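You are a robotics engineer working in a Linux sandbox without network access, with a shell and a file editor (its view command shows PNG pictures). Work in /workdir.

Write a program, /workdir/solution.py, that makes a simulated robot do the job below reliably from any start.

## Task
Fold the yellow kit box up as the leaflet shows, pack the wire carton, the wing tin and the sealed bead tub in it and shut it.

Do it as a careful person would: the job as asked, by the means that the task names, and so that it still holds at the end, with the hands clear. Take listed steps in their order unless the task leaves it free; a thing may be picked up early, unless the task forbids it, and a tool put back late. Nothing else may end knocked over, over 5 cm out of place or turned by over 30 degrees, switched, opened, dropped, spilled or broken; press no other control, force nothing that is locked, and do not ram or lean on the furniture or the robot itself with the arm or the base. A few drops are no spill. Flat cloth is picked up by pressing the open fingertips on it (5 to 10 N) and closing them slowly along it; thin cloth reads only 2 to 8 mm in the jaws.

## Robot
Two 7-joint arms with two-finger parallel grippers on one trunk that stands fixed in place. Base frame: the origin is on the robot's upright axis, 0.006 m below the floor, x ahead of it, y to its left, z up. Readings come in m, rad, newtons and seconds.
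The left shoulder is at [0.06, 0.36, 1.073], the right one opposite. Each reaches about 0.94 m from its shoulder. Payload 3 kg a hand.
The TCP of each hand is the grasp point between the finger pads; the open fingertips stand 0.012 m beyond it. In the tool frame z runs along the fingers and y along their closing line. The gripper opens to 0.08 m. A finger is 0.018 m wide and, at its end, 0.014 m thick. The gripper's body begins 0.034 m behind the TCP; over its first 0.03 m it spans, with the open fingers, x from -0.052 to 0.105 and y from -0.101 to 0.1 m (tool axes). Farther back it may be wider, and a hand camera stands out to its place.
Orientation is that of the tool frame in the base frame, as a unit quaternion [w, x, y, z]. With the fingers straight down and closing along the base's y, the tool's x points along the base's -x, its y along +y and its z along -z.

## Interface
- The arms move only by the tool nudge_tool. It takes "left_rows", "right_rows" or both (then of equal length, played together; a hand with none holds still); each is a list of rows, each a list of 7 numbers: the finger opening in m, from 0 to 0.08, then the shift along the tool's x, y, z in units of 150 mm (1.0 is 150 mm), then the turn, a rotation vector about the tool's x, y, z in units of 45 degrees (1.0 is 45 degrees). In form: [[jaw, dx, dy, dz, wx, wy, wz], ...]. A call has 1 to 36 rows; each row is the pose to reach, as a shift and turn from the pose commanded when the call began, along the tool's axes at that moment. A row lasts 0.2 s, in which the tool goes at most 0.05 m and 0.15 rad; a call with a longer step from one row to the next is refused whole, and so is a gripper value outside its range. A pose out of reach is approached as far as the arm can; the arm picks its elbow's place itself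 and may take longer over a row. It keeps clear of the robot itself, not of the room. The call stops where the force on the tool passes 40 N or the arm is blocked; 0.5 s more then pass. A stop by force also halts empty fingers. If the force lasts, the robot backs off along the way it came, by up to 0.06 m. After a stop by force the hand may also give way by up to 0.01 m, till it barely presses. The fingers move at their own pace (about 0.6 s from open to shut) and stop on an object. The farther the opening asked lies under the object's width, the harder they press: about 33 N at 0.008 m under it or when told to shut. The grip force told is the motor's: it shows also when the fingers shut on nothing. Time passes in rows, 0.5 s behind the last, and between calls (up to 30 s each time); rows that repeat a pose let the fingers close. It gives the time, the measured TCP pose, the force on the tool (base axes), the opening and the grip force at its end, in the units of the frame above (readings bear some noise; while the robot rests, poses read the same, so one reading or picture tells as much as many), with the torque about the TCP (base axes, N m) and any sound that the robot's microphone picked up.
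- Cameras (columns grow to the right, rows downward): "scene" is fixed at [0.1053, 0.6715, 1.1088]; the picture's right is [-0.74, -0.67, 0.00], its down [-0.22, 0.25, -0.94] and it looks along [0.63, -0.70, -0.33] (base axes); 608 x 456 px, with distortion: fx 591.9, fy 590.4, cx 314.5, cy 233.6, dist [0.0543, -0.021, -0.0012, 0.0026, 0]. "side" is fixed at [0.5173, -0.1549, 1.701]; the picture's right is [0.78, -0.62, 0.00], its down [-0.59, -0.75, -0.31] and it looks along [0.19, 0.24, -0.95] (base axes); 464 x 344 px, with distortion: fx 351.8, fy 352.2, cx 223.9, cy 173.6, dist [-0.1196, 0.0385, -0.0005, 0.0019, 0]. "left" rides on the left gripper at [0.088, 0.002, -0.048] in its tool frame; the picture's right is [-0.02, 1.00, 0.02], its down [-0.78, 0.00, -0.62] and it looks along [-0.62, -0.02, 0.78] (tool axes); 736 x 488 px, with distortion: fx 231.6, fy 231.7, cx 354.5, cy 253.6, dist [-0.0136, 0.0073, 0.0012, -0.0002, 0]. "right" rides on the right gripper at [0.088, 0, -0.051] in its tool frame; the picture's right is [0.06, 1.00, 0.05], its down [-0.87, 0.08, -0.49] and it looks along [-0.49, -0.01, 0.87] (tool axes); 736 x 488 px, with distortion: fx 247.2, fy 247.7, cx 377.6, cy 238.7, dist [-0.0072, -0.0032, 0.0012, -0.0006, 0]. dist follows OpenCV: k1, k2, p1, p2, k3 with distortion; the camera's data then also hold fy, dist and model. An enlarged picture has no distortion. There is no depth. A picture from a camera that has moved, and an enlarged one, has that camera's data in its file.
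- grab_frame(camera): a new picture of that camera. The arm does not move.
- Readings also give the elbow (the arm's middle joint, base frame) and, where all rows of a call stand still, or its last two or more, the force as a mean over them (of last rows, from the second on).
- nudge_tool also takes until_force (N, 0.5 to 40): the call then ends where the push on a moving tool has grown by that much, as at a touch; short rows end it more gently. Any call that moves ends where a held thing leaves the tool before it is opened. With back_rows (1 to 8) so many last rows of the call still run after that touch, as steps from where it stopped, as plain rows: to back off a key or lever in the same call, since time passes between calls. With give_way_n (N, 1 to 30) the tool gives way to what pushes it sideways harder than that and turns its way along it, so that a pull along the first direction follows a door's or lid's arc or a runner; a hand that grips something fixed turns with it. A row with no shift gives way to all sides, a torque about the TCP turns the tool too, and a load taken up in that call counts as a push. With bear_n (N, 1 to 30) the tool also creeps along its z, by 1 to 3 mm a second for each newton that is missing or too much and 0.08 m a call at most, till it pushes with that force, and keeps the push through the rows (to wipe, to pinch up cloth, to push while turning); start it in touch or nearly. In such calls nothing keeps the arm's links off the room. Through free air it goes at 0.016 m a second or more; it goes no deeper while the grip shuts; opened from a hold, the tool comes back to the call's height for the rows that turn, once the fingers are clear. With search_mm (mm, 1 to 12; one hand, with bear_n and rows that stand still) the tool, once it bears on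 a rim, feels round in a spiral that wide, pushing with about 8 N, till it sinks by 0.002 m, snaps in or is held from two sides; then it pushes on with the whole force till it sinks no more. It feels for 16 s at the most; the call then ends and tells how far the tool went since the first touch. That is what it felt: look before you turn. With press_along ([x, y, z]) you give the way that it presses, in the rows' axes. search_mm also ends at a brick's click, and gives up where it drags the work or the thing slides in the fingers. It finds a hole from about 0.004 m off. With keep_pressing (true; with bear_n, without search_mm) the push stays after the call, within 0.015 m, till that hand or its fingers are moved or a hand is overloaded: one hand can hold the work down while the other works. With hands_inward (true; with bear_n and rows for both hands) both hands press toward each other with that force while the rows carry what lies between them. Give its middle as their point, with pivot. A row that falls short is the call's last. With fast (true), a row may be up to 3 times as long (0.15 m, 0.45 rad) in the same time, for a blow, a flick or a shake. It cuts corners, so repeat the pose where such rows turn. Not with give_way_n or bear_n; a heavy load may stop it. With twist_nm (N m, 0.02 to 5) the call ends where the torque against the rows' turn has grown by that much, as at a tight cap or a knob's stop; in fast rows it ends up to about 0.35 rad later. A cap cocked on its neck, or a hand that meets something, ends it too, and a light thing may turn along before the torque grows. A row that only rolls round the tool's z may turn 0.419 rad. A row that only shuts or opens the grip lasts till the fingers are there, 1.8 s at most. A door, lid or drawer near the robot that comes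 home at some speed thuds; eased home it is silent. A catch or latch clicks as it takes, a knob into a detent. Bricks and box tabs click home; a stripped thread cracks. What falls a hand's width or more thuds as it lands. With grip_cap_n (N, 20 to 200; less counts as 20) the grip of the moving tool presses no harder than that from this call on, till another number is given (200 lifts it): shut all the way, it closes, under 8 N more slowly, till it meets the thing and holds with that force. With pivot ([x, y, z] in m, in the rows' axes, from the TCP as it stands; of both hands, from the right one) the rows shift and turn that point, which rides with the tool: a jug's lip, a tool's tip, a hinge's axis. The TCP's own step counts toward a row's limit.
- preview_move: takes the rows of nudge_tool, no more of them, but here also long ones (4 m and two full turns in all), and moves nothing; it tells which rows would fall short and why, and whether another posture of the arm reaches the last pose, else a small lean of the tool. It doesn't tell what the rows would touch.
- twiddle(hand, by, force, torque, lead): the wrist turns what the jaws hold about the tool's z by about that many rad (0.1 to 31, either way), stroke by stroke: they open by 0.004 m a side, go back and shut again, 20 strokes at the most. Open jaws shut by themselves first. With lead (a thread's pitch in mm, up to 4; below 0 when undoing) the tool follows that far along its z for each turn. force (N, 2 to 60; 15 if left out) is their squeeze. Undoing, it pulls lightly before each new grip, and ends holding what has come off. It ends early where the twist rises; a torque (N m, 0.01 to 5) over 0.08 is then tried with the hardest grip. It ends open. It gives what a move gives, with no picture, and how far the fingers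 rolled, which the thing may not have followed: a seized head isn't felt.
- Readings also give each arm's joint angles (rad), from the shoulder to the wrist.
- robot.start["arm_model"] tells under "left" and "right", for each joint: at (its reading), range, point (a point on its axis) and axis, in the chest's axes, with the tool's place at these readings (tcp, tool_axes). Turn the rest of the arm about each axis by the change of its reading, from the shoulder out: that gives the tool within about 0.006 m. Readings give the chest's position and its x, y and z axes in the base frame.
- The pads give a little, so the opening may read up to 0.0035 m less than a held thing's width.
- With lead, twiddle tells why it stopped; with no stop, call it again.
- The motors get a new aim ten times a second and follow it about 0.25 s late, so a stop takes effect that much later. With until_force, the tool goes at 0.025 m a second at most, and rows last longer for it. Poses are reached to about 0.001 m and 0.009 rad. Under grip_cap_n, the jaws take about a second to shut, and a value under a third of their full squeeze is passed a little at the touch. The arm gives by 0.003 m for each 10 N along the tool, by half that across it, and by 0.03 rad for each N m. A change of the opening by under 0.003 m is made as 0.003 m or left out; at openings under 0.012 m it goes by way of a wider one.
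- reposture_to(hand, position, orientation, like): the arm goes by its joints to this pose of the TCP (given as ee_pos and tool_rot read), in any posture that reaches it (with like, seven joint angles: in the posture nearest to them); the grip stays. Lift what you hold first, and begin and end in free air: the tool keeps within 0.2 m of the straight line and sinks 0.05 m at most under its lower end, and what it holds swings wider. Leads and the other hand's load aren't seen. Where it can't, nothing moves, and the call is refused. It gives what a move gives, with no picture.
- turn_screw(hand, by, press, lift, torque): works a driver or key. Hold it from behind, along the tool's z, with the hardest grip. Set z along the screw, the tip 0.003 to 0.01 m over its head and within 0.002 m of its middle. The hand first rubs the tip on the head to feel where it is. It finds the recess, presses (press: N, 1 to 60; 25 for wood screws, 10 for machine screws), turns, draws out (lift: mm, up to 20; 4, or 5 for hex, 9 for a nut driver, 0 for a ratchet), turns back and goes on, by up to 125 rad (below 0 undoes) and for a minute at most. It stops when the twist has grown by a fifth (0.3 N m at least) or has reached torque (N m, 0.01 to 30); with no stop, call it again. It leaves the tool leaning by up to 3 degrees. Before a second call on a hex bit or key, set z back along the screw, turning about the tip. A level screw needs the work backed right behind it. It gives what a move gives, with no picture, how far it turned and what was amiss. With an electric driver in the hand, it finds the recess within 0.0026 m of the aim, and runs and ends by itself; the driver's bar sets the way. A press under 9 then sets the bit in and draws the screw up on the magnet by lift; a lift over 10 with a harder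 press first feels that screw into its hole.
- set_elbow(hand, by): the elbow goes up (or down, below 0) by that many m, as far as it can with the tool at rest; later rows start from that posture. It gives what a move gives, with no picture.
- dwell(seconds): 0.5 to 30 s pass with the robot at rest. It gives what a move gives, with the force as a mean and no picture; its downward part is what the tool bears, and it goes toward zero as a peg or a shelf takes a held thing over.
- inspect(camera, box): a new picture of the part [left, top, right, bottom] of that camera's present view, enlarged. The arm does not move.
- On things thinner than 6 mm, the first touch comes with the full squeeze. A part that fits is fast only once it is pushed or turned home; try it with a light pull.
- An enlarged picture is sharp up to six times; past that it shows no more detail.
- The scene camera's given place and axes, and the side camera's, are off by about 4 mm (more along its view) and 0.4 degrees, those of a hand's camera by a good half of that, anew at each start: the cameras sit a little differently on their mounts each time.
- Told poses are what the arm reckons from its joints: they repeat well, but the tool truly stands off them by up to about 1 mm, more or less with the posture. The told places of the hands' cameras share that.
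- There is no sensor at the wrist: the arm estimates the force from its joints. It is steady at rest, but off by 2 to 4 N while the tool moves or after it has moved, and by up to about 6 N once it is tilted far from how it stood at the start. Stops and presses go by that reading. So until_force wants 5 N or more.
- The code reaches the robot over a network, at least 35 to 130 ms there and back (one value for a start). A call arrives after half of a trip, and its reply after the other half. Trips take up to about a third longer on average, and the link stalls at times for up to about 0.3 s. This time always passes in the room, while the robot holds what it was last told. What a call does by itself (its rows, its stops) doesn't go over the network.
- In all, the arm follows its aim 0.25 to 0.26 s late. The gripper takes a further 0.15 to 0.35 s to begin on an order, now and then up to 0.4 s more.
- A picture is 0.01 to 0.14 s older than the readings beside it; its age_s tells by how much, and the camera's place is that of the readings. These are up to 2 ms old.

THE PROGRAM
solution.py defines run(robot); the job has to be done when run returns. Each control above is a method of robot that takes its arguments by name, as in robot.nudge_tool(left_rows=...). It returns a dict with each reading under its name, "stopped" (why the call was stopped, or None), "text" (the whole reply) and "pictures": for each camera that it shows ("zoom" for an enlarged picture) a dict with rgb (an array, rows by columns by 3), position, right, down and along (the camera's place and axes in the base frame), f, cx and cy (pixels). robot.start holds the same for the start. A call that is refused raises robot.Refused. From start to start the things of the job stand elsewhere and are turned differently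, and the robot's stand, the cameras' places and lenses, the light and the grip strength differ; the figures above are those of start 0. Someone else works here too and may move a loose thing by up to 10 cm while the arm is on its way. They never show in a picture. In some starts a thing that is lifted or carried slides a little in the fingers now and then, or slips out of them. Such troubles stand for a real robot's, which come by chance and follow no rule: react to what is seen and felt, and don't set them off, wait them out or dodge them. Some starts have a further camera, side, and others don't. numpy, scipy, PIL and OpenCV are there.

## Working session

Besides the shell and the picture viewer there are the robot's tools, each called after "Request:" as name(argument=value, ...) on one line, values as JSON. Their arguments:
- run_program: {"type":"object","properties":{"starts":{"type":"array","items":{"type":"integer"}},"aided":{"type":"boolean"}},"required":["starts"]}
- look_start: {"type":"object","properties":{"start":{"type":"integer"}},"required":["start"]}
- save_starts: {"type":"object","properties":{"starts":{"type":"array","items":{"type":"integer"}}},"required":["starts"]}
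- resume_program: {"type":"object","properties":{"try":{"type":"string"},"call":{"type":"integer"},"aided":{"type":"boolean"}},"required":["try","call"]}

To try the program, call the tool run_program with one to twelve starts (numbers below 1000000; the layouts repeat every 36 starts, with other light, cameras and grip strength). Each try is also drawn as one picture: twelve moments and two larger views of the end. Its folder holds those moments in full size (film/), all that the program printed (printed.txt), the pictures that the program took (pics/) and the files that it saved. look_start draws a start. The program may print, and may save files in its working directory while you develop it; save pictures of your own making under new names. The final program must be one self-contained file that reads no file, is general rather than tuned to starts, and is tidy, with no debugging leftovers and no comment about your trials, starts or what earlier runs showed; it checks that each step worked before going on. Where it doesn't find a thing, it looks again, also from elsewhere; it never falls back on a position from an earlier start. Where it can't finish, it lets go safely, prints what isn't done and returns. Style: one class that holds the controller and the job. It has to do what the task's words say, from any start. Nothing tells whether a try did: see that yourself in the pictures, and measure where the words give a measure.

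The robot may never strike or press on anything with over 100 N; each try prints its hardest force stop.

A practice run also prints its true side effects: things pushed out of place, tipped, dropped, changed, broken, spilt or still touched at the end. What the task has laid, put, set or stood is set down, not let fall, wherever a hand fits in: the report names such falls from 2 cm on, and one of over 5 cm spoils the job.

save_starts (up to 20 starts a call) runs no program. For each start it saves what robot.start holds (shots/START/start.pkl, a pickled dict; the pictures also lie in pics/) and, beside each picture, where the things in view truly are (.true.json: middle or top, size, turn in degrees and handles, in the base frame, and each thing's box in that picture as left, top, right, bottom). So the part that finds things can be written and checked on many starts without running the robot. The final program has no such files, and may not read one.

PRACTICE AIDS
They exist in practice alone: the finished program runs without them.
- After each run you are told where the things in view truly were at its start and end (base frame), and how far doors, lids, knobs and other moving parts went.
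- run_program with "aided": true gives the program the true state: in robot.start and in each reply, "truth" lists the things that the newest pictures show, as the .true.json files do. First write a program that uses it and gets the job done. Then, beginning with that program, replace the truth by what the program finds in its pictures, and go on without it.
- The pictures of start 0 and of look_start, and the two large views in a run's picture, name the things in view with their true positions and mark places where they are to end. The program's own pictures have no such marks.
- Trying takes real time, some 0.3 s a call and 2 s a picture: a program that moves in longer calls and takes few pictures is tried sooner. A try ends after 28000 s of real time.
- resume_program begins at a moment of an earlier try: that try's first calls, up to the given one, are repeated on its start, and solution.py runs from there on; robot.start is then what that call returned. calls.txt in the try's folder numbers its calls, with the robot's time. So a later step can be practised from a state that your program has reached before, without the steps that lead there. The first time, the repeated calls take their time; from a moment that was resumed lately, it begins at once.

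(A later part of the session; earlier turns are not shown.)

```bash
cd /workdir && sed -n 1,420p dev/sol.py
```

```text
"""Folds the yellow kit box, packs three things in it and shuts it.

Lengths are in mm and angles in degrees. The box frame has its origin under the middle of the floor
panel, x toward the right side wall and y toward the lid. The bench frame has u behind the bench's
front edge and v along it, to the left. Flat panels are gripped where they overhang that edge.
"""
import re
from collections import namedtuple
from contextlib import suppress
from functools import partial
from itertools import product

import cv2
import numpy as np
from numpy.linalg import norm
from scipy.optimize import least_squares
from scipy.spatial.transform import Rotation

Pose = namedtuple('Pose', 'p R jaw')
View = namedtuple('View', 'eye axes corner red yellow seen')
Plan = namedtuple('Plan', 'cost hand pose slot stroke')

LEFT, RIGHT = HANDS = 'left', 'right'
OTHER = {LEFT: RIGHT, RIGHT: LEFT}
SIGN = {LEFT: -1, RIGHT: 1}
WINGS = 'left wing', 'right wing'
CARTON, TIN, TUB = THINGS = 'wire carton', 'wing tin', 'bead tub'
PATCHES = {CARTON: ((46, 46), 1, 18.5), TIN: ((52, 36), 2, 17.5), TUB: ((32, 32), 21, 21)}  # size, from and to height
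CARD, WALL, THING_HEIGHT, CLUTTER_HEIGHT = 3, 48, 22, 60
BALANCE_Y, GYRATION = 51, 190
REACH = 700
SLIDE_COST = 60
BENCH_TINT = -.15, .2
VANTAGES = (-40, 0, 10), (0, -110, 80), (0, 0, 150), (-40, -120, 10), (-40, 120, 10), (0, 300, 60), (0, 500, 60)
UP = np.array([0., 0., 1.])
TCP, TIP = (0, 0, 0), (0, 0, 12)
HAND_HULL = np.array([(x, k * y, z) for k in np.linspace(-1, 1, 15) for x, y, z in (
    (0, 101, -34), (20, 101, -34), (-20, 101, -34), (31, 101, -60), (-31, 101, -60),
    (-52, 18, -34), (-52, 18, -64), (75, 22, -40), (105, 22, -40), (105, 22, -64))])


def symmetric(*points):
    return [(r, k * t) for r, t in points for k in (1, -1)]


def blank_panels():
    """Each panel's parent, direction from it, distance of its crease, and outline (outward, along the crease)."""
    panels = {
        'floor': (None, 0, 0, symmetric((-76.5, 71.7), (76.5, 71.7))),
        'front': ('floor', -90, 71.7, symmetric((0, 78), (46.3, 78))),
        'top': ('front', 0, 46.3, symmetric((0, 76), (5.5, 76))),
        'inner': ('top', 0, 5.5, symmetric((0, 74), (44.3, 71), (46, 59))),
        'back': ('floor', 90, 71.7, symmetric((0, 76.5), (45, 76.5))),
        'lid': ('back', 0, 45, symmetric((0, 72.7), (133, 72.7))),
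        'flap': ('lid', 0, 133, symmetric((0, 67), (36.6, 55.5)))}
    wing = (0, 6.3), (8, 7.8), (16, 13.3), (29, 31.3), (37.3, 46.3), (37.3, 111.8), (0, 125.8)
    for side, g in SIGN.items():
        panels[side] = ('floor', 90 - 90 * g, 76.5, symmetric((0, 68.7), (45, 68.7)))
        panels[f'{side} wing'] = ('lid', -90 * g, 72, [(r, g * t) for r, t in wing])
        for end, f, length in (('back', 1, 51.8), ('front', -1, 59.5)):
            ear = (0, 3.5), (length, 3.5), (length, 33.3), (length - 20, 43.3), (0, 43.3)
            panels[f'{side} {end} ear'] = (side, 90 * g * f, 68.5, [(r, -g * f * t) for r, t in ear])
    return panels


PANELS = blank_panels()
SLABS = {name: np.array([[(r, t, n) for r, t in panel[3]] for n in (-CARD / 2, CARD / 2)])
         for name, panel in PANELS.items()}


def vec(*values):
    return np.array(values, float)


def sin(a):
    return np.sin(np.radians(a))


def cos(a):
    return np.cos(np.radians(a))


def bearing(v):
    return np.degrees(np.arctan2(v[1], v[0]))


def wrap(a, middle=0, period=360):
    return (a - middle + period / 2) % period - period / 2 + middle


def rx(a):
    return vec((1, 0, 0), (0, cos(a), -sin(a)), (0, sin(a), cos(a)))


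def ry(a):
    return vec((cos(a), 0, sin(a)), (0, 1, 0), (-sin(a), 0, cos(a)))


def rz(a):
    return vec((cos(a), -sin(a), 0), (sin(a), cos(a), 0), (0, 0, 1))


def aim(camera, lean=0, toward=0):
    """Fingers down with the camera at a bearing, then the wrist leant toward another bearing."""
    return rz(toward) @ ry(lean) @ rz(camera - toward) @ np.diag([1., -1., -1.])


def sweep(start, end, step=7):
    return np.linspace(start, end, int(abs(end - start) / step) + 2)


def frame(panel, box):
    """Origin and axes of a panel in the base frame: x outward, y along its crease, z out of its inner face."""
    parent, direction, distance, _ = PANELS[panel]
    if parent is None:
        return vec(box['x'], box['y'], box['z'] + CARD / 2), rz(box['yaw'])
    p, R = frame(parent, box)
    R = R @ rz(direction)
    return p + distance * R[:, 0], R @ ry(-box[panel])


def slabs(box):
    """The corners of every panel's outer and inner face, in the base frame."""
    for panel, slab in SLABS.items():
        p, R = frame(panel, box)
        yield p + slab @ R.T


def blur(image, sigma=1):
    return cv2.GaussianBlur(np.float32(image), (0, 0), sigma)


def plan_view(picture, middle, half):
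    """The picture laid on the level plane through middle at 1 mm a pixel: columns along x, rows along y."""
    corner = middle - vec(half, half, 0)
    x, y = np.meshgrid(*[np.arange(2 * half, dtype='f')] * 2)
    ray = np.dstack([x, y, 0 * x]) + (corner - picture['eye']).astype('f')
    x, y, depth = (ray @ np.float32(picture[axis]) for axis in ('right', 'down', 'along'))
    x, y = x / np.maximum(depth, 1), y / np.maximum(depth, 1)
    rows, columns = picture['rgb'].shape[:2]
    f, cx, cy = picture['f'], picture['cx'], picture['cy']
    k1, k2, p1, p2, k3 = picture.get('dist', [0] * 5)
    r = np.minimum(x * x + y * y, (rows ** 2 + columns ** 2) / (2 * f) ** 2)
    gain = 1 + r * (k1 + r * (k2 + r * k3))
    column = cx + f * (x * gain + 2 * p1 * x * y + p2 * (r + 2 * x * x))
    row = cy + picture.get('fy', f) * (y * gain + p1 * (r + 2 * y * y) + 2 * p2 * x * y)
    seen = (depth > 20) & (column > 0) & (column < columns - 1) & (row > 0) & (row < rows - 1)
    rgb = blur(picture['rgb'], .6)
    red, green, blue = np.log(cv2.remap(rgb, np.float32(column), np.float32(row), cv2.INTER_LINEAR).T + 6)
    red, yellow = (red - green).T - picture['tint'][0], (green - blue).T - picture['tint'][1]
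    return View(picture['eye'], picture.get('axes'), corner, red, yellow, seen)


def project(view, points):
    ray = points - view.eye
    return (view.eye + ray * (view.corner[2] - view.eye[2]) / ray[:, 2:] - view.corner)[:, :2]


def silhouette(view, box):
    """Where the view shows the box's printed faces. The card's cut edges are dark and do not count."""
    mask = np.zeros(view.seen.shape, np.uint8)
    for outer, inner in slabs(box):
        face = inner if (view.eye - outer[0]) @ (inner[0] - outer[0]) > 0 else outer
        cv2.fillConvexPoly(mask, cv2.convexHull(np.int32(np.round(16 * project(view, face)))), 1, shift=4)
    return mask


def bare_bench(view):
    return view.seen & (abs(blur(view.red, 1.5)) < .13) & (abs(blur(view.yellow, 1.5)) < .2)


def occupied(view):
    return cv2.morphologyEx(np.uint8(view.seen & ~bare_bench(view)), cv2.MORPH_OPEN, np.ones((7, 7)))


def card_evidence(view):
    """1 where the view shows yellow card, -1 where it shows something paler or redder, 0 where it shows nothing."""
    card = np.percentile(view.yellow[view.seen], 96)
    strong = view.seen & (view.yellow >= card - .3 * abs(card))
    hue = np.clip(np.median(view.red[strong]) / max(.1, np.median(view.yellow[strong])), .25, 1.1)
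    yellow = view.yellow - 2 * np.maximum(0, blur(view.red - hue * np.maximum(view.yellow, 0)) - .07)
    return np.float32(np.clip((yellow - np.clip(.4 * card, .2, .5)) / .15, -1, 1) * view.seen)


def thing_mask(view, thing, strength):
    """The small patches of the carton's red, the tin's teal or the yellow of the tub's label, lettering included."""
    red, yellow = blur(view.red), blur(view.yellow)
    coloured = np.uint8(view.seen & {CARTON: (red > .3 * strength) & (yellow < red ** 2 - .1),
                                     TIN: (red < -.16 * strength) & (abs(yellow) < -red),
                                     TUB: (yellow > .15 * strength) & (yellow > .8 * red)}[thing])
    mask = 0 * coloured
    for outline in cv2.findContours(coloured, cv2.RETR_LIST, cv2.CHAIN_APPROX_NONE)[0]:
        if -6000 < cv2.contourArea(outline, oriented=True) < 0:
            cv2.fillPoly(mask, [outline], 1)
    return mask


class BoxPacker:
    def __init__(self, robot):
        self.robot = robot
        self.reading = robot.start
        self.pose = {hand: Pose(*self.measured(hand), 80) for hand in HANDS}
        self.mount = {hand: np.zeros(3) for hand in HANDS}
        self.tint = {hand: vec(*BENCH_TINT) for hand in HANDS}
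        self.box = dict.fromkeys([*PANELS, 'x', 'y', 'z', 'yaw'], 0.)
        self.last_seen = dict(self.box)
        self.edge = self.edge_yaw = 0.
        self.things, self.packed, self.tried = {}, [], []
        self.clutter, self.lid_gap = -np.inf, np.inf
        self.clicks = 0

    # Frames

    def at(self, x, y, z=0):
        return vec(self.box['x'], self.box['y'], self.box['z']) + rz(self.box['yaw']) @ vec(x, y, z)

    def bench(self, u, v, z=0):
        return rz(self.edge_yaw) @ vec(self.edge + u, v, self.box['z'] + z)

    def on_bench(self, p):
        return (p - self.bench(0, 0)) @ rz(self.edge_yaw)[:, :2]

    def in_box(self, p):
        return abs((p - self.at(0, 0)) @ rz(self.box['yaw'])).max() < 70

    def foot(self, thing):
        """Nine points of the bench under a thing."""
        place, turn, size = self.things[thing]
        return place + vec(*product((-.45, 0, .45), (-.45, 0, .45), [0])) * (*size, 0) @ rz(turn).T

    def box_pose(self, point, R, jaw=0, tool=TIP):
        """The pose that puts a point of the tool at a point of the box frame."""
        R = rz(self.box['yaw']) @ R
        return Pose(self.at(*point) - R @ tool, R, jaw)

    def panel_pose(self, panel, angle, point, camera, slant=0, jaw=0, **bends):
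        """The pose that has a panel, folded to an angle, between the fingers."""
        p, R = frame(panel, {**self.box, **bends, panel: angle})
        return Pose(p + R @ point, R @ ry(90) @ aim(camera, slant, camera), jaw)

    # Arms

    def call(self, control, **arguments):
        try:
            reply = getattr(self.robot, control)(**arguments)
        except self.robot.Refused as refusal:
            raise RuntimeError(f'{control} was refused: {refusal}')
        if 'left_ee_pos' in reply:
            self.reading = reply
        self.clicks += reply['text'].count('click')
        return reply

    def measured(self, hand):
        w, x, y, z = self.reading[f'{hand}_tool_rot']
        return 1000 * vec(*self.reading[f'{hand}_ee_pos']), Rotation.from_quat([x, y, z, w]).as_matrix()

    def opening(self, hand):
        return 1000 * self.reading[f'{hand}_opening']

    def arm(self, hand):
        model = self.robot.start['arm_model'][hand]
        return model, 1000 * (vec(*model['point'], model['tcp']) + self.robot.start['chest position'])

    def overreach(self, hand, pose):
        wrist = (pose.p - 207 * pose.R[:, 2] - self.arm(hand)[1][0]) @ pose.R
        return np.hypot(norm(wrist[:2]) - 88, wrist[2]) - REACH

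    def eased(self, hand, pose):
        """The pose leant about its fingertips toward the shoulder as far as the reach demands."""
        tip = pose.p + pose.R @ TIP
        toward = rz(bearing(self.arm(hand)[1][0] - tip))
        for lean in range(40):
            R = toward @ ry(lean) @ toward.T @ pose.R
            leant = Pose(tip - R @ TIP, R, pose.jaw)
            if self.overreach(hand, leant) < 0:
                break
        return leant

    def posture(self, hand, pose, elbow=0):
        """Joint angles for a pose, with the elbow swung outward by so many rad."""
        model, points = self.arm(hand)

        def miss(q):
            p, R = points[-1], vec(*model['tool_axes']).T
            turns = Rotation.from_rotvec(vec(*model['axis']) * (q - model['at'])[:, None]).as_matrix()
            for turn, centre in zip(turns[::-1], points[-2::-1]):
                p, R = centre + turn @ (p - centre), turn @ R
            return np.r_[(p - pose.p) / 300, Rotation.from_matrix(pose.R @ R.T).as_rotvec(), .02 * (q[2] - elbow)]

        g, heading = SIGN[hand], bearing(pose.p - 207 * pose.R[:, 2] - points[0])
        roll, pitch, twist = Rotation.from_matrix(ry(-149) @ rz(-heading) @ pose.R).as_euler('ZYZ', degrees=True)
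        guess = np.radians([g * heading, 17, 0, 132, g * roll, pitch, wrap(g * twist, -45)])
        low, high = vec(*model['range']).T
        return least_squares(miss, np.clip(guess, low + .1, high - .1), bounds=(low + .05, high - .05)).x

    def go(self, hand, *path, **options):
        return self.go_together({hand: path}, **options)

    def go_together(self, paths, step=30, **options):
        """Runs hands through equally many poses, step mm a row at most. Tells whether a touch or a loss ended it."""
        rows = {hand: [self.pose[hand]] for hand in paths}
        for goals in zip(*paths.values()):
            legs = [(row, row[-1], goal, Rotation.from_matrix(row[-1].R.T @ goal.R).as_rotvec())
                    for row, goal in zip(rows.values(), goals)]
            count = 1 + int(max(max(norm(b.p - a.p) / step, norm(turn) / .14) for _, a, b, turn in legs))
            for row, a, b, turn in legs:
                row += [Pose(a.p + k * (b.p - a.p), a.R @ Rotation.from_rotvec(k * turn).as_matrix(), b.jaw)
                        for k in np.arange(1, count + 1) / count]
        if any(self.in_bench(pose) > self.in_bench(row[0]) + 1 for row in rows.values() for pose in row):
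            raise RuntimeError('the hand would hit the bench')
        for first in range(1, max(map(len, rows.values())), 36):
            for hand, row in rows.items():
                p, R, _ = self.pose[hand]
                options[f'{hand}_rows'] = [np.r_[
                    goal.jaw / 1000, (goal.p - p) @ R / 150,
                    Rotation.from_matrix(R.T @ goal.R).as_rotvec(degrees=True) / 45].tolist()
                    for goal in row[first:first + 36]]
                self.pose[hand] = row[first:first + 36][-1]
            reply = self.call('nudge_tool', **options)
            stop = reply['stopped'] or ('out of reach' if 'out of reach' in reply['text'] else '')
            if stop:
                for hand in rows:
                    self.pose[hand] = Pose(*self.measured(hand), self.pose[hand].jaw)
                if 'held thing' in stop and all(self.pose[hand].jaw for hand in rows):  # card slid off open jaws
                    reached = first + int(re.search(r'row (\d+)|$', stop)[1] or 1) - 1
                    return self.go_together({hand: row[reached:] for hand, row in rows.items()}, step, **options)
                if 'held thing' in stop or 'until_force' in options and reply['stopped'] and 'limit' not in stop:
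                    return True
                raise RuntimeError(stop)
        return False

    def in_bench(self, pose):
        """How deep the hand's body would lie in the bench top."""
        hull = pose.p + HAND_HULL @ pose.R.T
        return max(0, np.minimum(self.box['z'] + 2 - hull[:, 2], self.on_bench(hull)[:, 0] + 4).max())

    def move(self, hand, pose, elbow=0):
        """Rises over the box's highest panel, swings over to a pose and comes straight down on it."""
        height = max(slab[..., 2].max() for slab in slabs(self.box)) + 62
        raised = lambda low: Pose(vec(*low.p[:2], max(low.p[2], height)), low.R, pose.jaw)
        if self.pose[hand].p[2] < height or self.pose[hand].jaw != pose.jaw:
            self.go(hand, raised(self.pose[hand]), step=45)
        above = raised(pose)
        x, y, z, w = Rotation.from_matrix(pose.R).as_quat().tolist()
        reply = self.call('reposture_to', hand=hand, position=(above.p / 1000).tolist(), orientation=[w, x, y, z],
                          like=self.posture(hand, above, elbow).tolist())
        if reply['stopped']:
            self.pose[hand] = Pose(*self.measured(hand), pose.jaw)
            raise RuntimeError(reply['stopped'])
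        self.pose[hand] = above
        if above.p[2] > pose.p[2]:
            self.go(hand, pose, step=35)

    def shifted(self, hand, up=0, back=0):
        p, R, jaw = self.pose[hand]
        return Pose(p + up * UP - back * R[:, 2], R, jaw)

    def park(self, hand):
        spot = vec(500, self.box['y'] / 2 - 330 * SIGN[hand], self.box['z'] + 250)
        if norm(spot - self.pose[hand].p) > 70:
            self.move(hand, Pose(spot, aim(180 + 60 * SIGN[hand]), self.pose[hand].jaw))

    def wait(self, seconds):
        self.call('dwell', seconds=seconds)

    def jaws(self, hand, jaw, squeeze=200):
        self.go(hand, self.pose[hand]._replace(jaw=jaw), grip_cap_n=squeeze)

    def check_grip(self, hand, least=1.5, most=6):
        if not least < self.opening(hand) < most:
            raise RuntimeError(f'the {hand} hand has no proper grip: its jaws are {self.opening(hand):.1f} mm apart')

    def grip(self, hand, *approach, **way):
        self.move(hand, approach[0], **way)
        self.go(hand, *approach[1:], step=15)
        self.jaws(hand, 0)
        self.check_grip(hand)

    def release(self, hand, jaw=30, back=45):
        self.jaws(hand, jaw)
        self.go(hand, self.shifted(hand, back=back))

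    def let_go(self):
        """Opens and draws back both hands, the higher one first, and parks them."""
        hands = sorted(HANDS, key=lambda hand: -self.pose[hand].p[2])
        for hand in hands:
            with suppress(RuntimeError):
                self.release(hand, min(80, self.opening(hand) + 36), 55)
        for hand in hands:
            with suppress(RuntimeError):
                self.park(hand)

    # Seeing

    def picture(self, hand):
        picture, R = self.call('grab_frame', camera=hand)['pictures'][hand], self.pose[hand].R
        eye = 1000 * vec(*picture['position']) + R @ self.mount[hand]
        return {**picture, 'eye': eye, 'axes': R, 'tint': self.tint[hand].tolist()}

    def picture_over(self, hand, point, camera):
        """A picture with the fingers pointing down from a point, or from as near to it as the arm reaches."""
        pose = Pose(point, aim(camera), self.pose[hand].jaw)
        short = rz(bearing(point - self.arm(hand)[1][0])) @ (max(0, self.overreach(hand, pose)), 0, 0)
        self.park(OTHER[hand])
        self.move(hand, pose._replace(p=point - short))
        self.jaws(hand, 80)
        return self.picture(hand)

    def search(self, views, box, turns):
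        """The best rough place and turn of the box in these views, and its score."""
        shrink = lambda image: cv2.resize(np.float32(image), None, fx=.25, fy=.25, interpolation=cv2.INTER_AREA)
        evidence = [np.pad(shrink(card_evidence(view)), 70) for view in views]
        found = []
        for turn in turns:
            trial = {**box, 'yaw': box['yaw'] + turn}
            shapes = [shrink(silhouette(view, trial)) for view in views]
            match = sum(cv2.matchTemplate(seen, 2 * shape - cv2.dilate(shape, np.ones((7, 7))), cv2.TM_CCORR)
                        for seen, shape in zip(evidence, shapes))
            _, score, _, (column, row) = cv2.minMaxLoc(match)
            found.append((score, {**trial, 'x': box['x'] + 4 * (column - 70), 'y': box['y'] + 4 * (row - 70)}))
```

```bash
cd /workdir && sed -n 420,800p dev/sol.py
```

```text
            found.append((score, {**trial, 'x': box['x'] + 4 * (column - 70), 'y': box['y'] + 4 * (row - 70)}))
        return max(found, key=lambda entry: entry[0])

    def fit(self, views, box, free=()):
        """Refines the box's place, turn and the free values until it covers the yellow best. Gives its score too."""
        evidence = [blur(card_evidence(view)) for view in views]
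        expected = {panel: box[panel] for panel in free if panel in PANELS}

        def score(trial):
            cover = sum(seen[silhouette(view, trial).view(bool)].sum() for view, seen in zip(views, evidence))
            return cover - 4 * sum(abs(trial[panel] - angle) for panel, angle in expected.items())

        for panel in expected:
            box = max(({**box, panel: angle} for angle in (box[panel], *range(0, 91, 15))), key=score)
        steps = [{'x': 1}, {'y': 1}, {'yaw': .4}, *({name: 3 if name in PANELS else 2} for name in free)]
        if 'lid' in free:  # a step that leaves the lid's far edge where it is
            steps.append({'lid': 1, 'x': -2.5 * sin(box['yaw']), 'y': 2.5 * cos(box['yaw'])})
        best = score(box)
        for scale in (4, 2, 1, .5):
            before = None
            while box is not before:
                before = box
                for step, sign in product(steps, (1, -1)):
                    trial = {**box, **{name: box[name] + sign * scale * size for name, size in step.items()}}
                    value = score(trial)
                    if value > best and max(trial['front'], trial['back']) < 91:
                        best, box = value, trial
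        return best, box

    def look(self, *free):
        """Finds the box, and the angles of the named panels, from two opposite views; the lid also from the side."""
        for higher in (0, 30, 60):
            middle = self.at(0, 40)
            point = middle + (higher + (280 if self.box['back'] > 20 else 210)) * UP
            camera = np.clip(wrap(self.box['yaw'], 25, 180), -15, 65)
            views = [plan_view(self.picture_over(LEFT, point, camera + turn), middle, 400) for turn in (0, 180)]
            guesses = (self.search(views, box, range(-60 - 2 * higher, 61 + 2 * higher, 4))[1]
                       for box in (self.box, self.last_seen))
            _, self.box = max((self.fit(views, guess, free) for guess in guesses), key=lambda entry: entry[0])
            cover = np.concatenate([card_evidence(view)[(silhouette(view, self.box) & view.seen) > 0]
                                    for view in views])
            if cover.size and cover.mean() > .5 and norm(self.at(0, 40) - middle) < 90:
                break
        else:
            raise RuntimeError('the box is not to be seen')
        if self.box['lid'] > 60:
            from_side = self.picture_over(LEFT, self.at(130, -20, 115), self.box['yaw'])
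            views.append(plan_view(from_side, middle + WALL * UP, 400))
            _, self.box = self.fit(views, self.box, free)
        self.last_seen = dict(self.box)
        return views

    def check_box(self, hand):
        """Sees from close by that the box still stands where it stood."""
        views = [plan_view(self.picture(hand), self.at(0, 0, WALL), 200)]
        guesses = self.box, self.search(views, self.box, range(-32, 33, 4))[1]
        _, box = max((self.fit(views, guess) for guess in guesses), key=lambda entry: entry[0])
        if norm([box[axis] - self.box[axis] for axis in ('x', 'y', 'yaw')]) > 10:
            raise RuntimeError('the box has been moved')

    def calibrate(self, hand, views):
        """Learns from views of the known blank how a hand's camera sits and what colour it gives the bench."""
        shifts, colours = [], []
        for view, free in product(views, ('', 'z')):
            _, box = self.fit([view], self.box, free)
            shifts.append((self.at(0, 0) - [box[axis] for axis in 'xyz']) @ view.axes)
            around = view.seen & (abs(cv2.distanceTransform(1 - silhouette(view, box), cv2.DIST_L2, 3) - 25) < 15)
            around &= view.red < np.percentile(view.red[around], 60)
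            colours.append(np.c_[view.red[around], view.yellow[around]])
        self.mount[hand] += np.mean(shifts, 0)
        self.tint[hand] += np.median(np.concatenate(colours), 0)

    def find_edge(self, views):
        """Fits the bench's front edge in views from behind it, where its face is hidden."""
        points = []
        for view in views:
            bare = cv2.morphologyEx(np.uint8(bare_bench(view)), cv2.MORPH_OPEN, np.ones((5, 5)))
            rows, columns = np.nonzero((bare[:, 9:] > bare[:, 8:-1]) & view.seen[:, :-9])
            points += list(np.c_[columns + 9, rows] + view.corner[:2])
        points = vec(*(point for point in points if point[0] < self.box['x'] - 40)).reshape(-1, 2)
        lines = product(np.arange(-20, 20, .5), np.arange(self.box['x'] - 350, self.box['x'], 2))
        near = max((abs(points @ (cos(a), sin(a)) - distance) < 3 for a, distance in lines), key=np.sum)
        if near.sum() < 80:
            raise RuntimeError("the bench's edge is not to be seen")
        slope, x = np.polyfit(points[near, 1], points[near, 0], 1)
        self.edge_yaw = bearing((1, -slope))
        self.edge = x * cos(self.edge_yaw)

    def spot_things(self, picture, middle, half):
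        """The middle, turn and size of each thing that the picture shows whole, on the bench or on the card."""
        level = lambda z: plan_view(picture, vec(*middle[:2], self.box['z'] + z), half)
        foot, found = level(0), {}
        ground = bare_bench(foot) | silhouette(foot, self.box)
        for thing, (size, low, high) in PATCHES.items():
            bottom, top, least = level(low), level(high), 7.5
            margin = cv2.distanceTransform(np.pad(np.uint8(top.seen[1:-1, 1:-1]), 1), cv2.DIST_L2, 3)
            for strength in (1, .6, 1.8):
                mask = thing_mask(bottom, thing, strength) & thing_mask(top, thing, strength)
                mask = cv2.morphologyEx(mask, cv2.MORPH_OPEN, np.ones((5, 5)))
                for contour in cv2.findContours(mask, cv2.RETR_EXTERNAL, cv2.CHAIN_APPROX_NONE)[0]:
                    centre, sides, turn = cv2.minAreaRect(contour)
                    usual = sorted(size, reverse=sides[0] > sides[1])
                    misfit = abs(vec(*sides) - usual).max() + 3 * (strength != 1)
                    around = cv2.circle(0 * mask, np.int32(centre).tolist(), 42, 1, 10).view(bool)
                    whole = margin[contour[:, 0, 1], contour[:, 0, 0]].min() > 8
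                    solid = cv2.contourArea(cv2.convexHull(contour)) > .72 * np.prod(sides)
                    if misfit < least and whole and solid and ground[around].mean() > .5:
                        sides = np.maximum(sides, usual) + 10 * (thing == TUB)  # glare may eat into a patch
                        least, found[thing] = misfit, (foot.corner + (*centre, 0), turn, sides)
        return found

    def find_things(self, wanted, middle):
        """Looks for things near where they were, from several sides for the glare, then farther along the bench."""
        missing = set(wanted)
        for du, dv, side in VANTAGES:
            point, afar = middle + rz(self.edge_yaw) @ (du, dv, 250), dv > 0
            hand = RIGHT if point[1] < 120 else LEFT
            picture = self.picture_over(hand, point, 180 + SIGN[hand] * side)
            for thing, sighting in self.spot_things(picture, point if afar else middle, 260).items():
                if thing in missing and (afar or norm(sighting[0] - self.things.get(thing, sighting)[0]) < 150):
                    self.things[thing] = sighting
                    missing.remove(thing)
            if not missing:
                return
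        raise RuntimeError(f'not found: {", ".join(sorted(missing))}')

    def find_clutter(self):
        """Finds how near the other things on the bench come to the box from the right."""
        v = self.on_bench(self.at(0, 0))[1]
        middle = self.bench(130, v - 230)
        view = plan_view(self.picture_over(RIGHT, middle + 230 * UP, 270), middle, 200)
        rows, columns = np.nonzero(occupied(view))
        points = self.on_bench(view.corner + np.c_[columns, rows, 0 * rows])
        self.clutter = max(points[(abs(points[:, 0] - 135) < 120) & (points[:, 1] < v - 125), 1], default=-np.inf)

    def survey(self):
        pictures = [{**picture, 'eye': 1000 * vec(*picture['position']), 'tint': BENCH_TINT}
                    for picture in self.robot.start['pictures'].values()]
        lowest = min(pose.p[2] for pose in self.pose.values())
        guesses = []
        for z in lowest - np.arange(150, 400, 20):
            views = [plan_view(picture, vec(650, 50, z), 520) for picture in pictures]
            guesses.append(self.search(views, {**self.box, 'x': 650, 'y': 50, 'z': z}, range(0, 360, 8)))
        self.box = max(guesses, key=lambda entry: entry[0])[1]
        self.last_seen = dict(self.box)
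        self.look('z')
        touch = lambda z: self.eased(LEFT, Pose(self.at(0, 0, z + 12), aim(130), 0))
        self.move(LEFT, touch(35))
        if not self.go(LEFT, touch(-20), step=3, until_force=6):
            raise RuntimeError('the bench was not felt')
        p, R = self.measured(LEFT)
        self.box['z'] = self.last_seen['z'] = (p + R @ TIP)[2] - CARD
        self.calibrate(LEFT, self.look())
        middle = self.at(0, BALANCE_Y)
        from_behind = self.picture_over(LEFT, middle + (0, 0, 210), 20)
        self.calibrate(RIGHT, [plan_view(self.picture_over(RIGHT, middle + (-20, -130, 220), 280), middle, 400)])
        self.find_edge([plan_view(picture, middle, 450) for picture in (from_behind, self.picture(RIGHT))])
        self.find_things(THINGS, self.bench(160, self.on_bench(middle)[1] - 280))

    # Moving the box

    def lane(self, room=0):
        """The place along the bench for the box: near the robot's middle but clear of the things and the clutter."""
        clear = [self.on_bench(place)[1] + norm(size) / 2 + 124 for thing, (place, _, size) in self.things.items()
                 if thing not in self.packed and not self.in_box(place)]
        return max(*clear, self.clutter + room, self.on_bench(vec(550, 20, 0))[1])

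    def strokes(self):
        """The drags that stay on the bench and push no thing: start, stroke, and the balance point and turn after."""
        balance, yaw = self.at(0, BALANCE_Y), wrap(self.box['yaw'], 0, 180)
        feet = np.concatenate([self.foot(thing) for thing in THINGS])
        outline = cv2.convexHull(np.float32([corner[:2] for slab in slabs(self.box) for corner in slab[0]]))
        crowding = lambda shift: max(-5, *(cv2.pointPolygonTest(outline, p[:2], True) for p in feet - shift))
        for y, length, heading in product((-45, 38, 183), range(10, 81, 5), range(0, 360, 10)):
            start, stroke = self.at(0, y) + rz(yaw) @ (30, 0, 0), rz(heading) @ (length, 0, 0)
            spin = np.cross(start - balance, stroke) / (GYRATION ** 2 + norm(start - balance) ** 2)
            after, shift = balance + stroke + np.cross(spin, balance - start), stroke + np.cross(spin, feet - start)
            if (all(self.on_bench(vec(start, start + stroke, after))[:, 0] > (15, 25, 28))
                    and max(crowding(part * shift) for part in (.15, .3, .6, 1)) < crowding(0) + 1):
                yield start, stroke, after, yaw + np.degrees(spin[2])

    def off_edge(self, balance, yaw):
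        """How far the blank would be from overhanging the edge, in reach and with room to turn clear of the things."""
        places = [self.on_bench(place) for place, _, _ in self.things.values()]
        goal = self.bench(39, max(v + np.sqrt(max(0, 280 ** 2 - (u - 39) ** 2)) for u, v in places))
        yaw, least = wrap(yaw, 0, 180), min(bearing(goal - vec(170, 360, 0)) + 31, 28)
        return np.hypot(norm(goal - balance), 5.5 * (np.clip(yaw, least, 37) - yaw))

    def drag_to_edge(self):
        """Drags the flat blank under the fingertips until its near side overhangs the bench."""
        for _ in range(12):
            if self.off_edge(self.at(0, BALANCE_Y), self.box['yaw']) < 11:
                self.find_things(THINGS, np.mean([place for place, _, _ in self.things.values()], 0))
                if self.off_edge(self.at(0, BALANCE_Y), self.box['yaw']) < 16:
                    return
            start, stroke, *_ = min(self.strokes(), key=lambda option: self.off_edge(*option[2:]))
            press = lambda part, z: self.eased(LEFT, Pose(start + part * stroke + (12 + z) * UP, aim(130), 0))
            self.park(RIGHT)
            self.move(LEFT, press(0, 14))
            self.go(LEFT, *map(press, [0] * 5 + [1.1] * 3, (8, 5, 2.5, .5, .5, .5, .5, 20)), step=15)
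            self.look()
        raise RuntimeError('the blank does not follow the fingers')

    def hold(self, hand, side, y, camera):
        """Grips a raised side wall. Gives the function that tells the hand's pose for an angle of that wall."""
        g, angle, wide = SIGN[side], max(80, self.box[side]), 24 if self.packed else 40
        pose = lambda a, r=30, jaw=0: self.panel_pose(side, a, (r, g * y, 0), g * camera, jaw=jaw)
        self.grip(hand, pose(angle, 70, wide), pose(angle, jaw=wide))
        return pose

    def bring(self, u, yaw, room=0):
        """Slides the box by a raised side wall to its lane, with the floor's middle at u, turned by yaw to the edge."""
        goal, yaw = self.bench(u, self.lane(room)), yaw + self.edge_yaw
        for _ in range(4):
            start, turn = self.box['yaw'], wrap(yaw - self.box['yaw'])
            if norm(goal - self.at(0, 0)) < 12 and abs(turn) < 6:
                return
            side = max(HANDS, key=lambda wall: (self.box[wall] > 45, SIGN[wall] * sin(start + turn / 2 - 15)))
            camera = 90 if abs(wrap(start + turn / 2 - 25)) + abs(turn) / 2 < 135 else -90
            self.go(LEFT, self.hold(LEFT, side, -15 if self.clicks else 35, camera)(88))
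            p, R, _ = self.pose[LEFT]
            p, R = (p - self.at(0, 0)) @ rz(start), rz(-start) @ R
            first, last = self.at(0, BALANCE_Y), goal + rz(yaw) @ (0, BALANCE_Y, 0)
            pivot = first if self.box[OTHER[side]] < 45 else last
            stops = [(first + k * (pivot - first), start + k * turn, 2)
                     for k in np.linspace(0, 1, int(abs(turn) / 5) + 2)]
            path = []
            for balance, heading, lift in stops + [(last, yaw, 2), (last, yaw, 0)]:
                x, y, _ = balance - rz(heading) @ (0, BALANCE_Y, 0)
                self.box.update(x=x, y=y, yaw=heading)
                path.append(self.box_pose(p + lift * UP, R, tool=TCP))
            self.go(LEFT, *path, step=15)
            self.box['yaw'] = bearing((self.pose[LEFT].R @ R.T)[:, 0])
            self.release(LEFT)
            self.look(*(panel for panel in (side, 'lid') if 0 < self.box[panel] != 90))
        raise RuntimeError('the box does not come into place')

    # Folding

    def crease(self, hand, pose, start, top, end, seconds):
        """Folds a gripped panel, holds it while the crease sets and eases it back to where it will rest."""
        self.go(hand, *map(pose, sweep(start, top)))
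        self.check_grip(hand)
        self.wait(seconds)
        self.go(hand, *map(pose, sweep(top, end)))

    def raise_side(self, side):
        g, angle = SIGN[side], self.box[side]
        if self.box[OTHER[side]] < 45:
            if angle < 25:
                self.drag_to_edge()
            hand, angle, t, camera, slant, elbow = LEFT, max(angle, 15), 42 * g, -90, 0, .4
        else:
            self.bring(-15, -90)
            hand, angle, t, camera, slant, elbow = side, max(angle, 10), -50 * g, -90 * g, 8, -.4
        pose = lambda a, out=0, n=0, jaw=0: self.panel_pose(
            side, a, (35 + out, t - g * out * sin(slant), n), camera, slant, jaw)
        self.park(OTHER[hand])
        self.grip(hand, pose(angle, 34, -6, 38), pose(angle, jaw=38), elbow=elbow)
        self.crease(hand, pose, angle, 120, 75, 15)
        self.release(hand)
        self.box[side] = 70

    def fold_ears(self, side):
        g, holder = SIGN[side], OTHER[side]
        self.bring(np.clip(490 - self.bench(0, self.lane()) @ (1, -.15, 0), -15, 25), -90)
        self.park(side)
        held = self.hold(holder, holder, 0, -90)
        if side == RIGHT and self.box[side] < 76:
            self.go(holder, held(88))
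            self.steepen(side)
        self.go(holder, held(70))
        for f, heights, last in ((1, [16] * 5, (19, -22)), (-1, [12, 14, 19, 22, 24], (28 + 2 * g, 2 * g - 18))):
            push = lambda inward, out, z=16: self.eased(side, self.box_pose(
                (g * (77.5 - inward), f * (68.5 + out), z), ry(10 * g) @ rx(-7 - 11 * f) @ aim(90 - 90 * g)))
            self.move(side, push(-32, 50, heights[0]), elbow=(.45 - .15 * g) * (f < 0))
            self.go(side, *map(push, (12, 26, 34, 38), (48, 32, 15, 0), heights[1:]), step=12)
            self.go(side, push(32, -13, heights[-1]), push(*last, heights[-1]), step=8)
            self.wait(10)
            self.go(side, *map(push, (38, 38, 38, -22), (0, 32, 32, 32), (heights[-1] + 3 - 3 * f, 42, 62, 65)))
            self.check_grip(holder)
        self.park(side)
        self.release(holder)
        self.box.update({f'{side} back ear': 94, f'{side} front ear': 88})

    def steepen(self, side):
        """Pushes a side wall far over, so that it rests nearly upright."""
        g = SIGN[side]
        push = lambda a, r=37: self.box_pose(vec(g, 1, 1) * (vec(76.5, 55, 1.5) + ry(-a) @ (r, 0, -1.5)),
                                             ry(14 * g) @ aim(90 - 90 * g), tool=(-9, 0, 12))
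        self.move(side, push(50, 46))
        self.go(side, *map(push, (70, 85, 100, 112, 124, 131, 137), (39, 36, 34, 34, 35, 36, 37)), step=9)
        self.wait(15)
        self.go(side, *map(push, (120, 100, 80, 60)))
        self.box[side] = 80

    def raise_front(self):
        self.bring(-15, -90)
        self.go(LEFT, self.hold(LEFT, LEFT, 45, 90)(87))
        pose = lambda a, r=76, t=60, jaw=0: self.panel_pose('front', a, (r, t, 0), -90, -80, jaw)
        angle = max(0, self.box['front'])
        self.grip(RIGHT, pose(angle, 88, 105, 30), pose(angle, jaw=30))
        self.crease(RIGHT, pose, angle, 99, 58, 8)
        self.release(RIGHT)
        self.park(RIGHT)
        self.release(LEFT)
        self.box['front'] = 51

    def roll_front(self):
        """Rolls the inner wall over the front ears and pinches it upright, low down, where its tabs do not jam."""
        self.bring(50, -40)
        self.go(LEFT, self.hold(LEFT, LEFT, 45, 90)(87))
        finger = lambda y, z, lean=25, jaw=36, forward=0: self.box_pose(
            (42 + lean / 3, y - 14 - jaw / 2, z), rx(forward) @ ry(lean) @ aim(180), jaw)
        if self.box['top']:
            self.move(RIGHT, finger(-24, 52, 25, 76, 30))
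            self.go(RIGHT, finger(-7, 50, 25, 76, 30), step=6)
            self.jaws(RIGHT, 36)
        else:
            arc = [finger(-69 + 33 * sin(a), 56 + 33 * cos(a)) for a in range(0, 91, 10)]
            self.move(RIGHT, finger(-140, 76))
            self.go(RIGHT, finger(-110, 82), finger(-85, 87), *arc, finger(-27, 54), step=10)
        self.box.update(top=56, inner=41)
        rocking = (42, 42, 50, 50) * 3 + (42,)  # lets the ears slip under the inner wall
        self.go(RIGHT, *(finger(-27, z) for z in rocking), step=5)
        self.release(LEFT)
        self.park(LEFT)
        self.go(RIGHT, finger(-27, 35, 0), finger(-26, 20, 0), step=5)
        self.go(RIGHT, finger(-33, 18, 0, 28), finger(-33, 7, 0, 28), step=4)
        self.go(RIGHT, finger(-42, 7, 0, 18), step=5)
        self.go(RIGHT, *[finger(-55, 7, 0, 0)] * 12, step=5)
        self.check_grip(RIGHT, 7, 13)
        self.release(RIGHT, 40, 60)
        self.box.update(front=89, top=82, inner=98, left=90, right=90)

    def lock_front(self):
        """Pinches the double wall so that its tabs drop into their slots, then presses on its top until they click."""
        self.bring(50, -40)
        press = lambda z, jaw=0: self.box_pose((0, -68.5, z), aim(180), jaw)
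        self.park(LEFT)
        self.move(RIGHT, press(62, 30))
        self.go(RIGHT, press(10, 30), step=12)
        self.jaws(RIGHT, 0)
        self.release(RIGHT, 30, 60)
        self.jaws(RIGHT, 0)
        self.go(RIGHT, press(41), press(41), step=2)
        self.go(RIGHT, press(70))
        self.box['front'] = 89

    def raise_back(self):
        """Lifts the back wall by the lid's flap, then folds the flap lightly: its spring will hold the lid shut."""
        self.bring(48, 27)
        self.park(LEFT)
        wall = lambda z: self.box_pose((-77, -36, z), aim(90, 27, -90), 30)
        self.grip(RIGHT, wall(65), wall(26))
        pose = lambda back, a=0, r=28, n=0, jaw=0: self.panel_pose('flap', a, (r, -3, n), 90, 0, jaw, back=back, lid=0)
        back = self.box['back']
        self.grip(LEFT, pose(back, 4, 65, -4, 30), pose(back, 4, 28, -2, 30))
        self.crease(LEFT, pose, back + 2, 90, 25, 12)
        self.go(LEFT, *(pose(25, a) for a in sweep(0, 96)), *(pose(25 + 27 * k, 96 - 46 * k) for k in sweep(0, 1, .15)))
        self.check_grip(LEFT)
        self.release(LEFT, 50)
        self.release(RIGHT)
        self.box.update(back=43, flap=48)

    def fold_wings(self):
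        """Folds each wing nearly flat on the lid, so that it rests just past square and finds its way into the box."""
        self.find_clutter()
        self.bring_for_lid(150)
        pose = partial(self.wing_pose, back=54)
        for hand in HANDS:
            self.move(hand, pose(hand, 75, 76, -12), .5 * (hand == RIGHT))
        for jaw, n in ((76, -12), (0, 0)):
            self.go_together({hand: [pose(hand, 28, jaw, n)] for hand in HANDS}, step=12)
        for hand in HANDS:
            self.check_grip(hand)
        for hand in HANDS:
            self.crease(hand, partial(pose, hand, 28, 0, 0), 0, 102, 58, 4)
            self.jaws(hand, 40)
            self.go(hand, *(pose(hand, 65, 40, 0, a) for a in sweep(58, 0, 15)), pose(hand, 40, 40, -1))
            self.pinch_wing(hand, pose)
```

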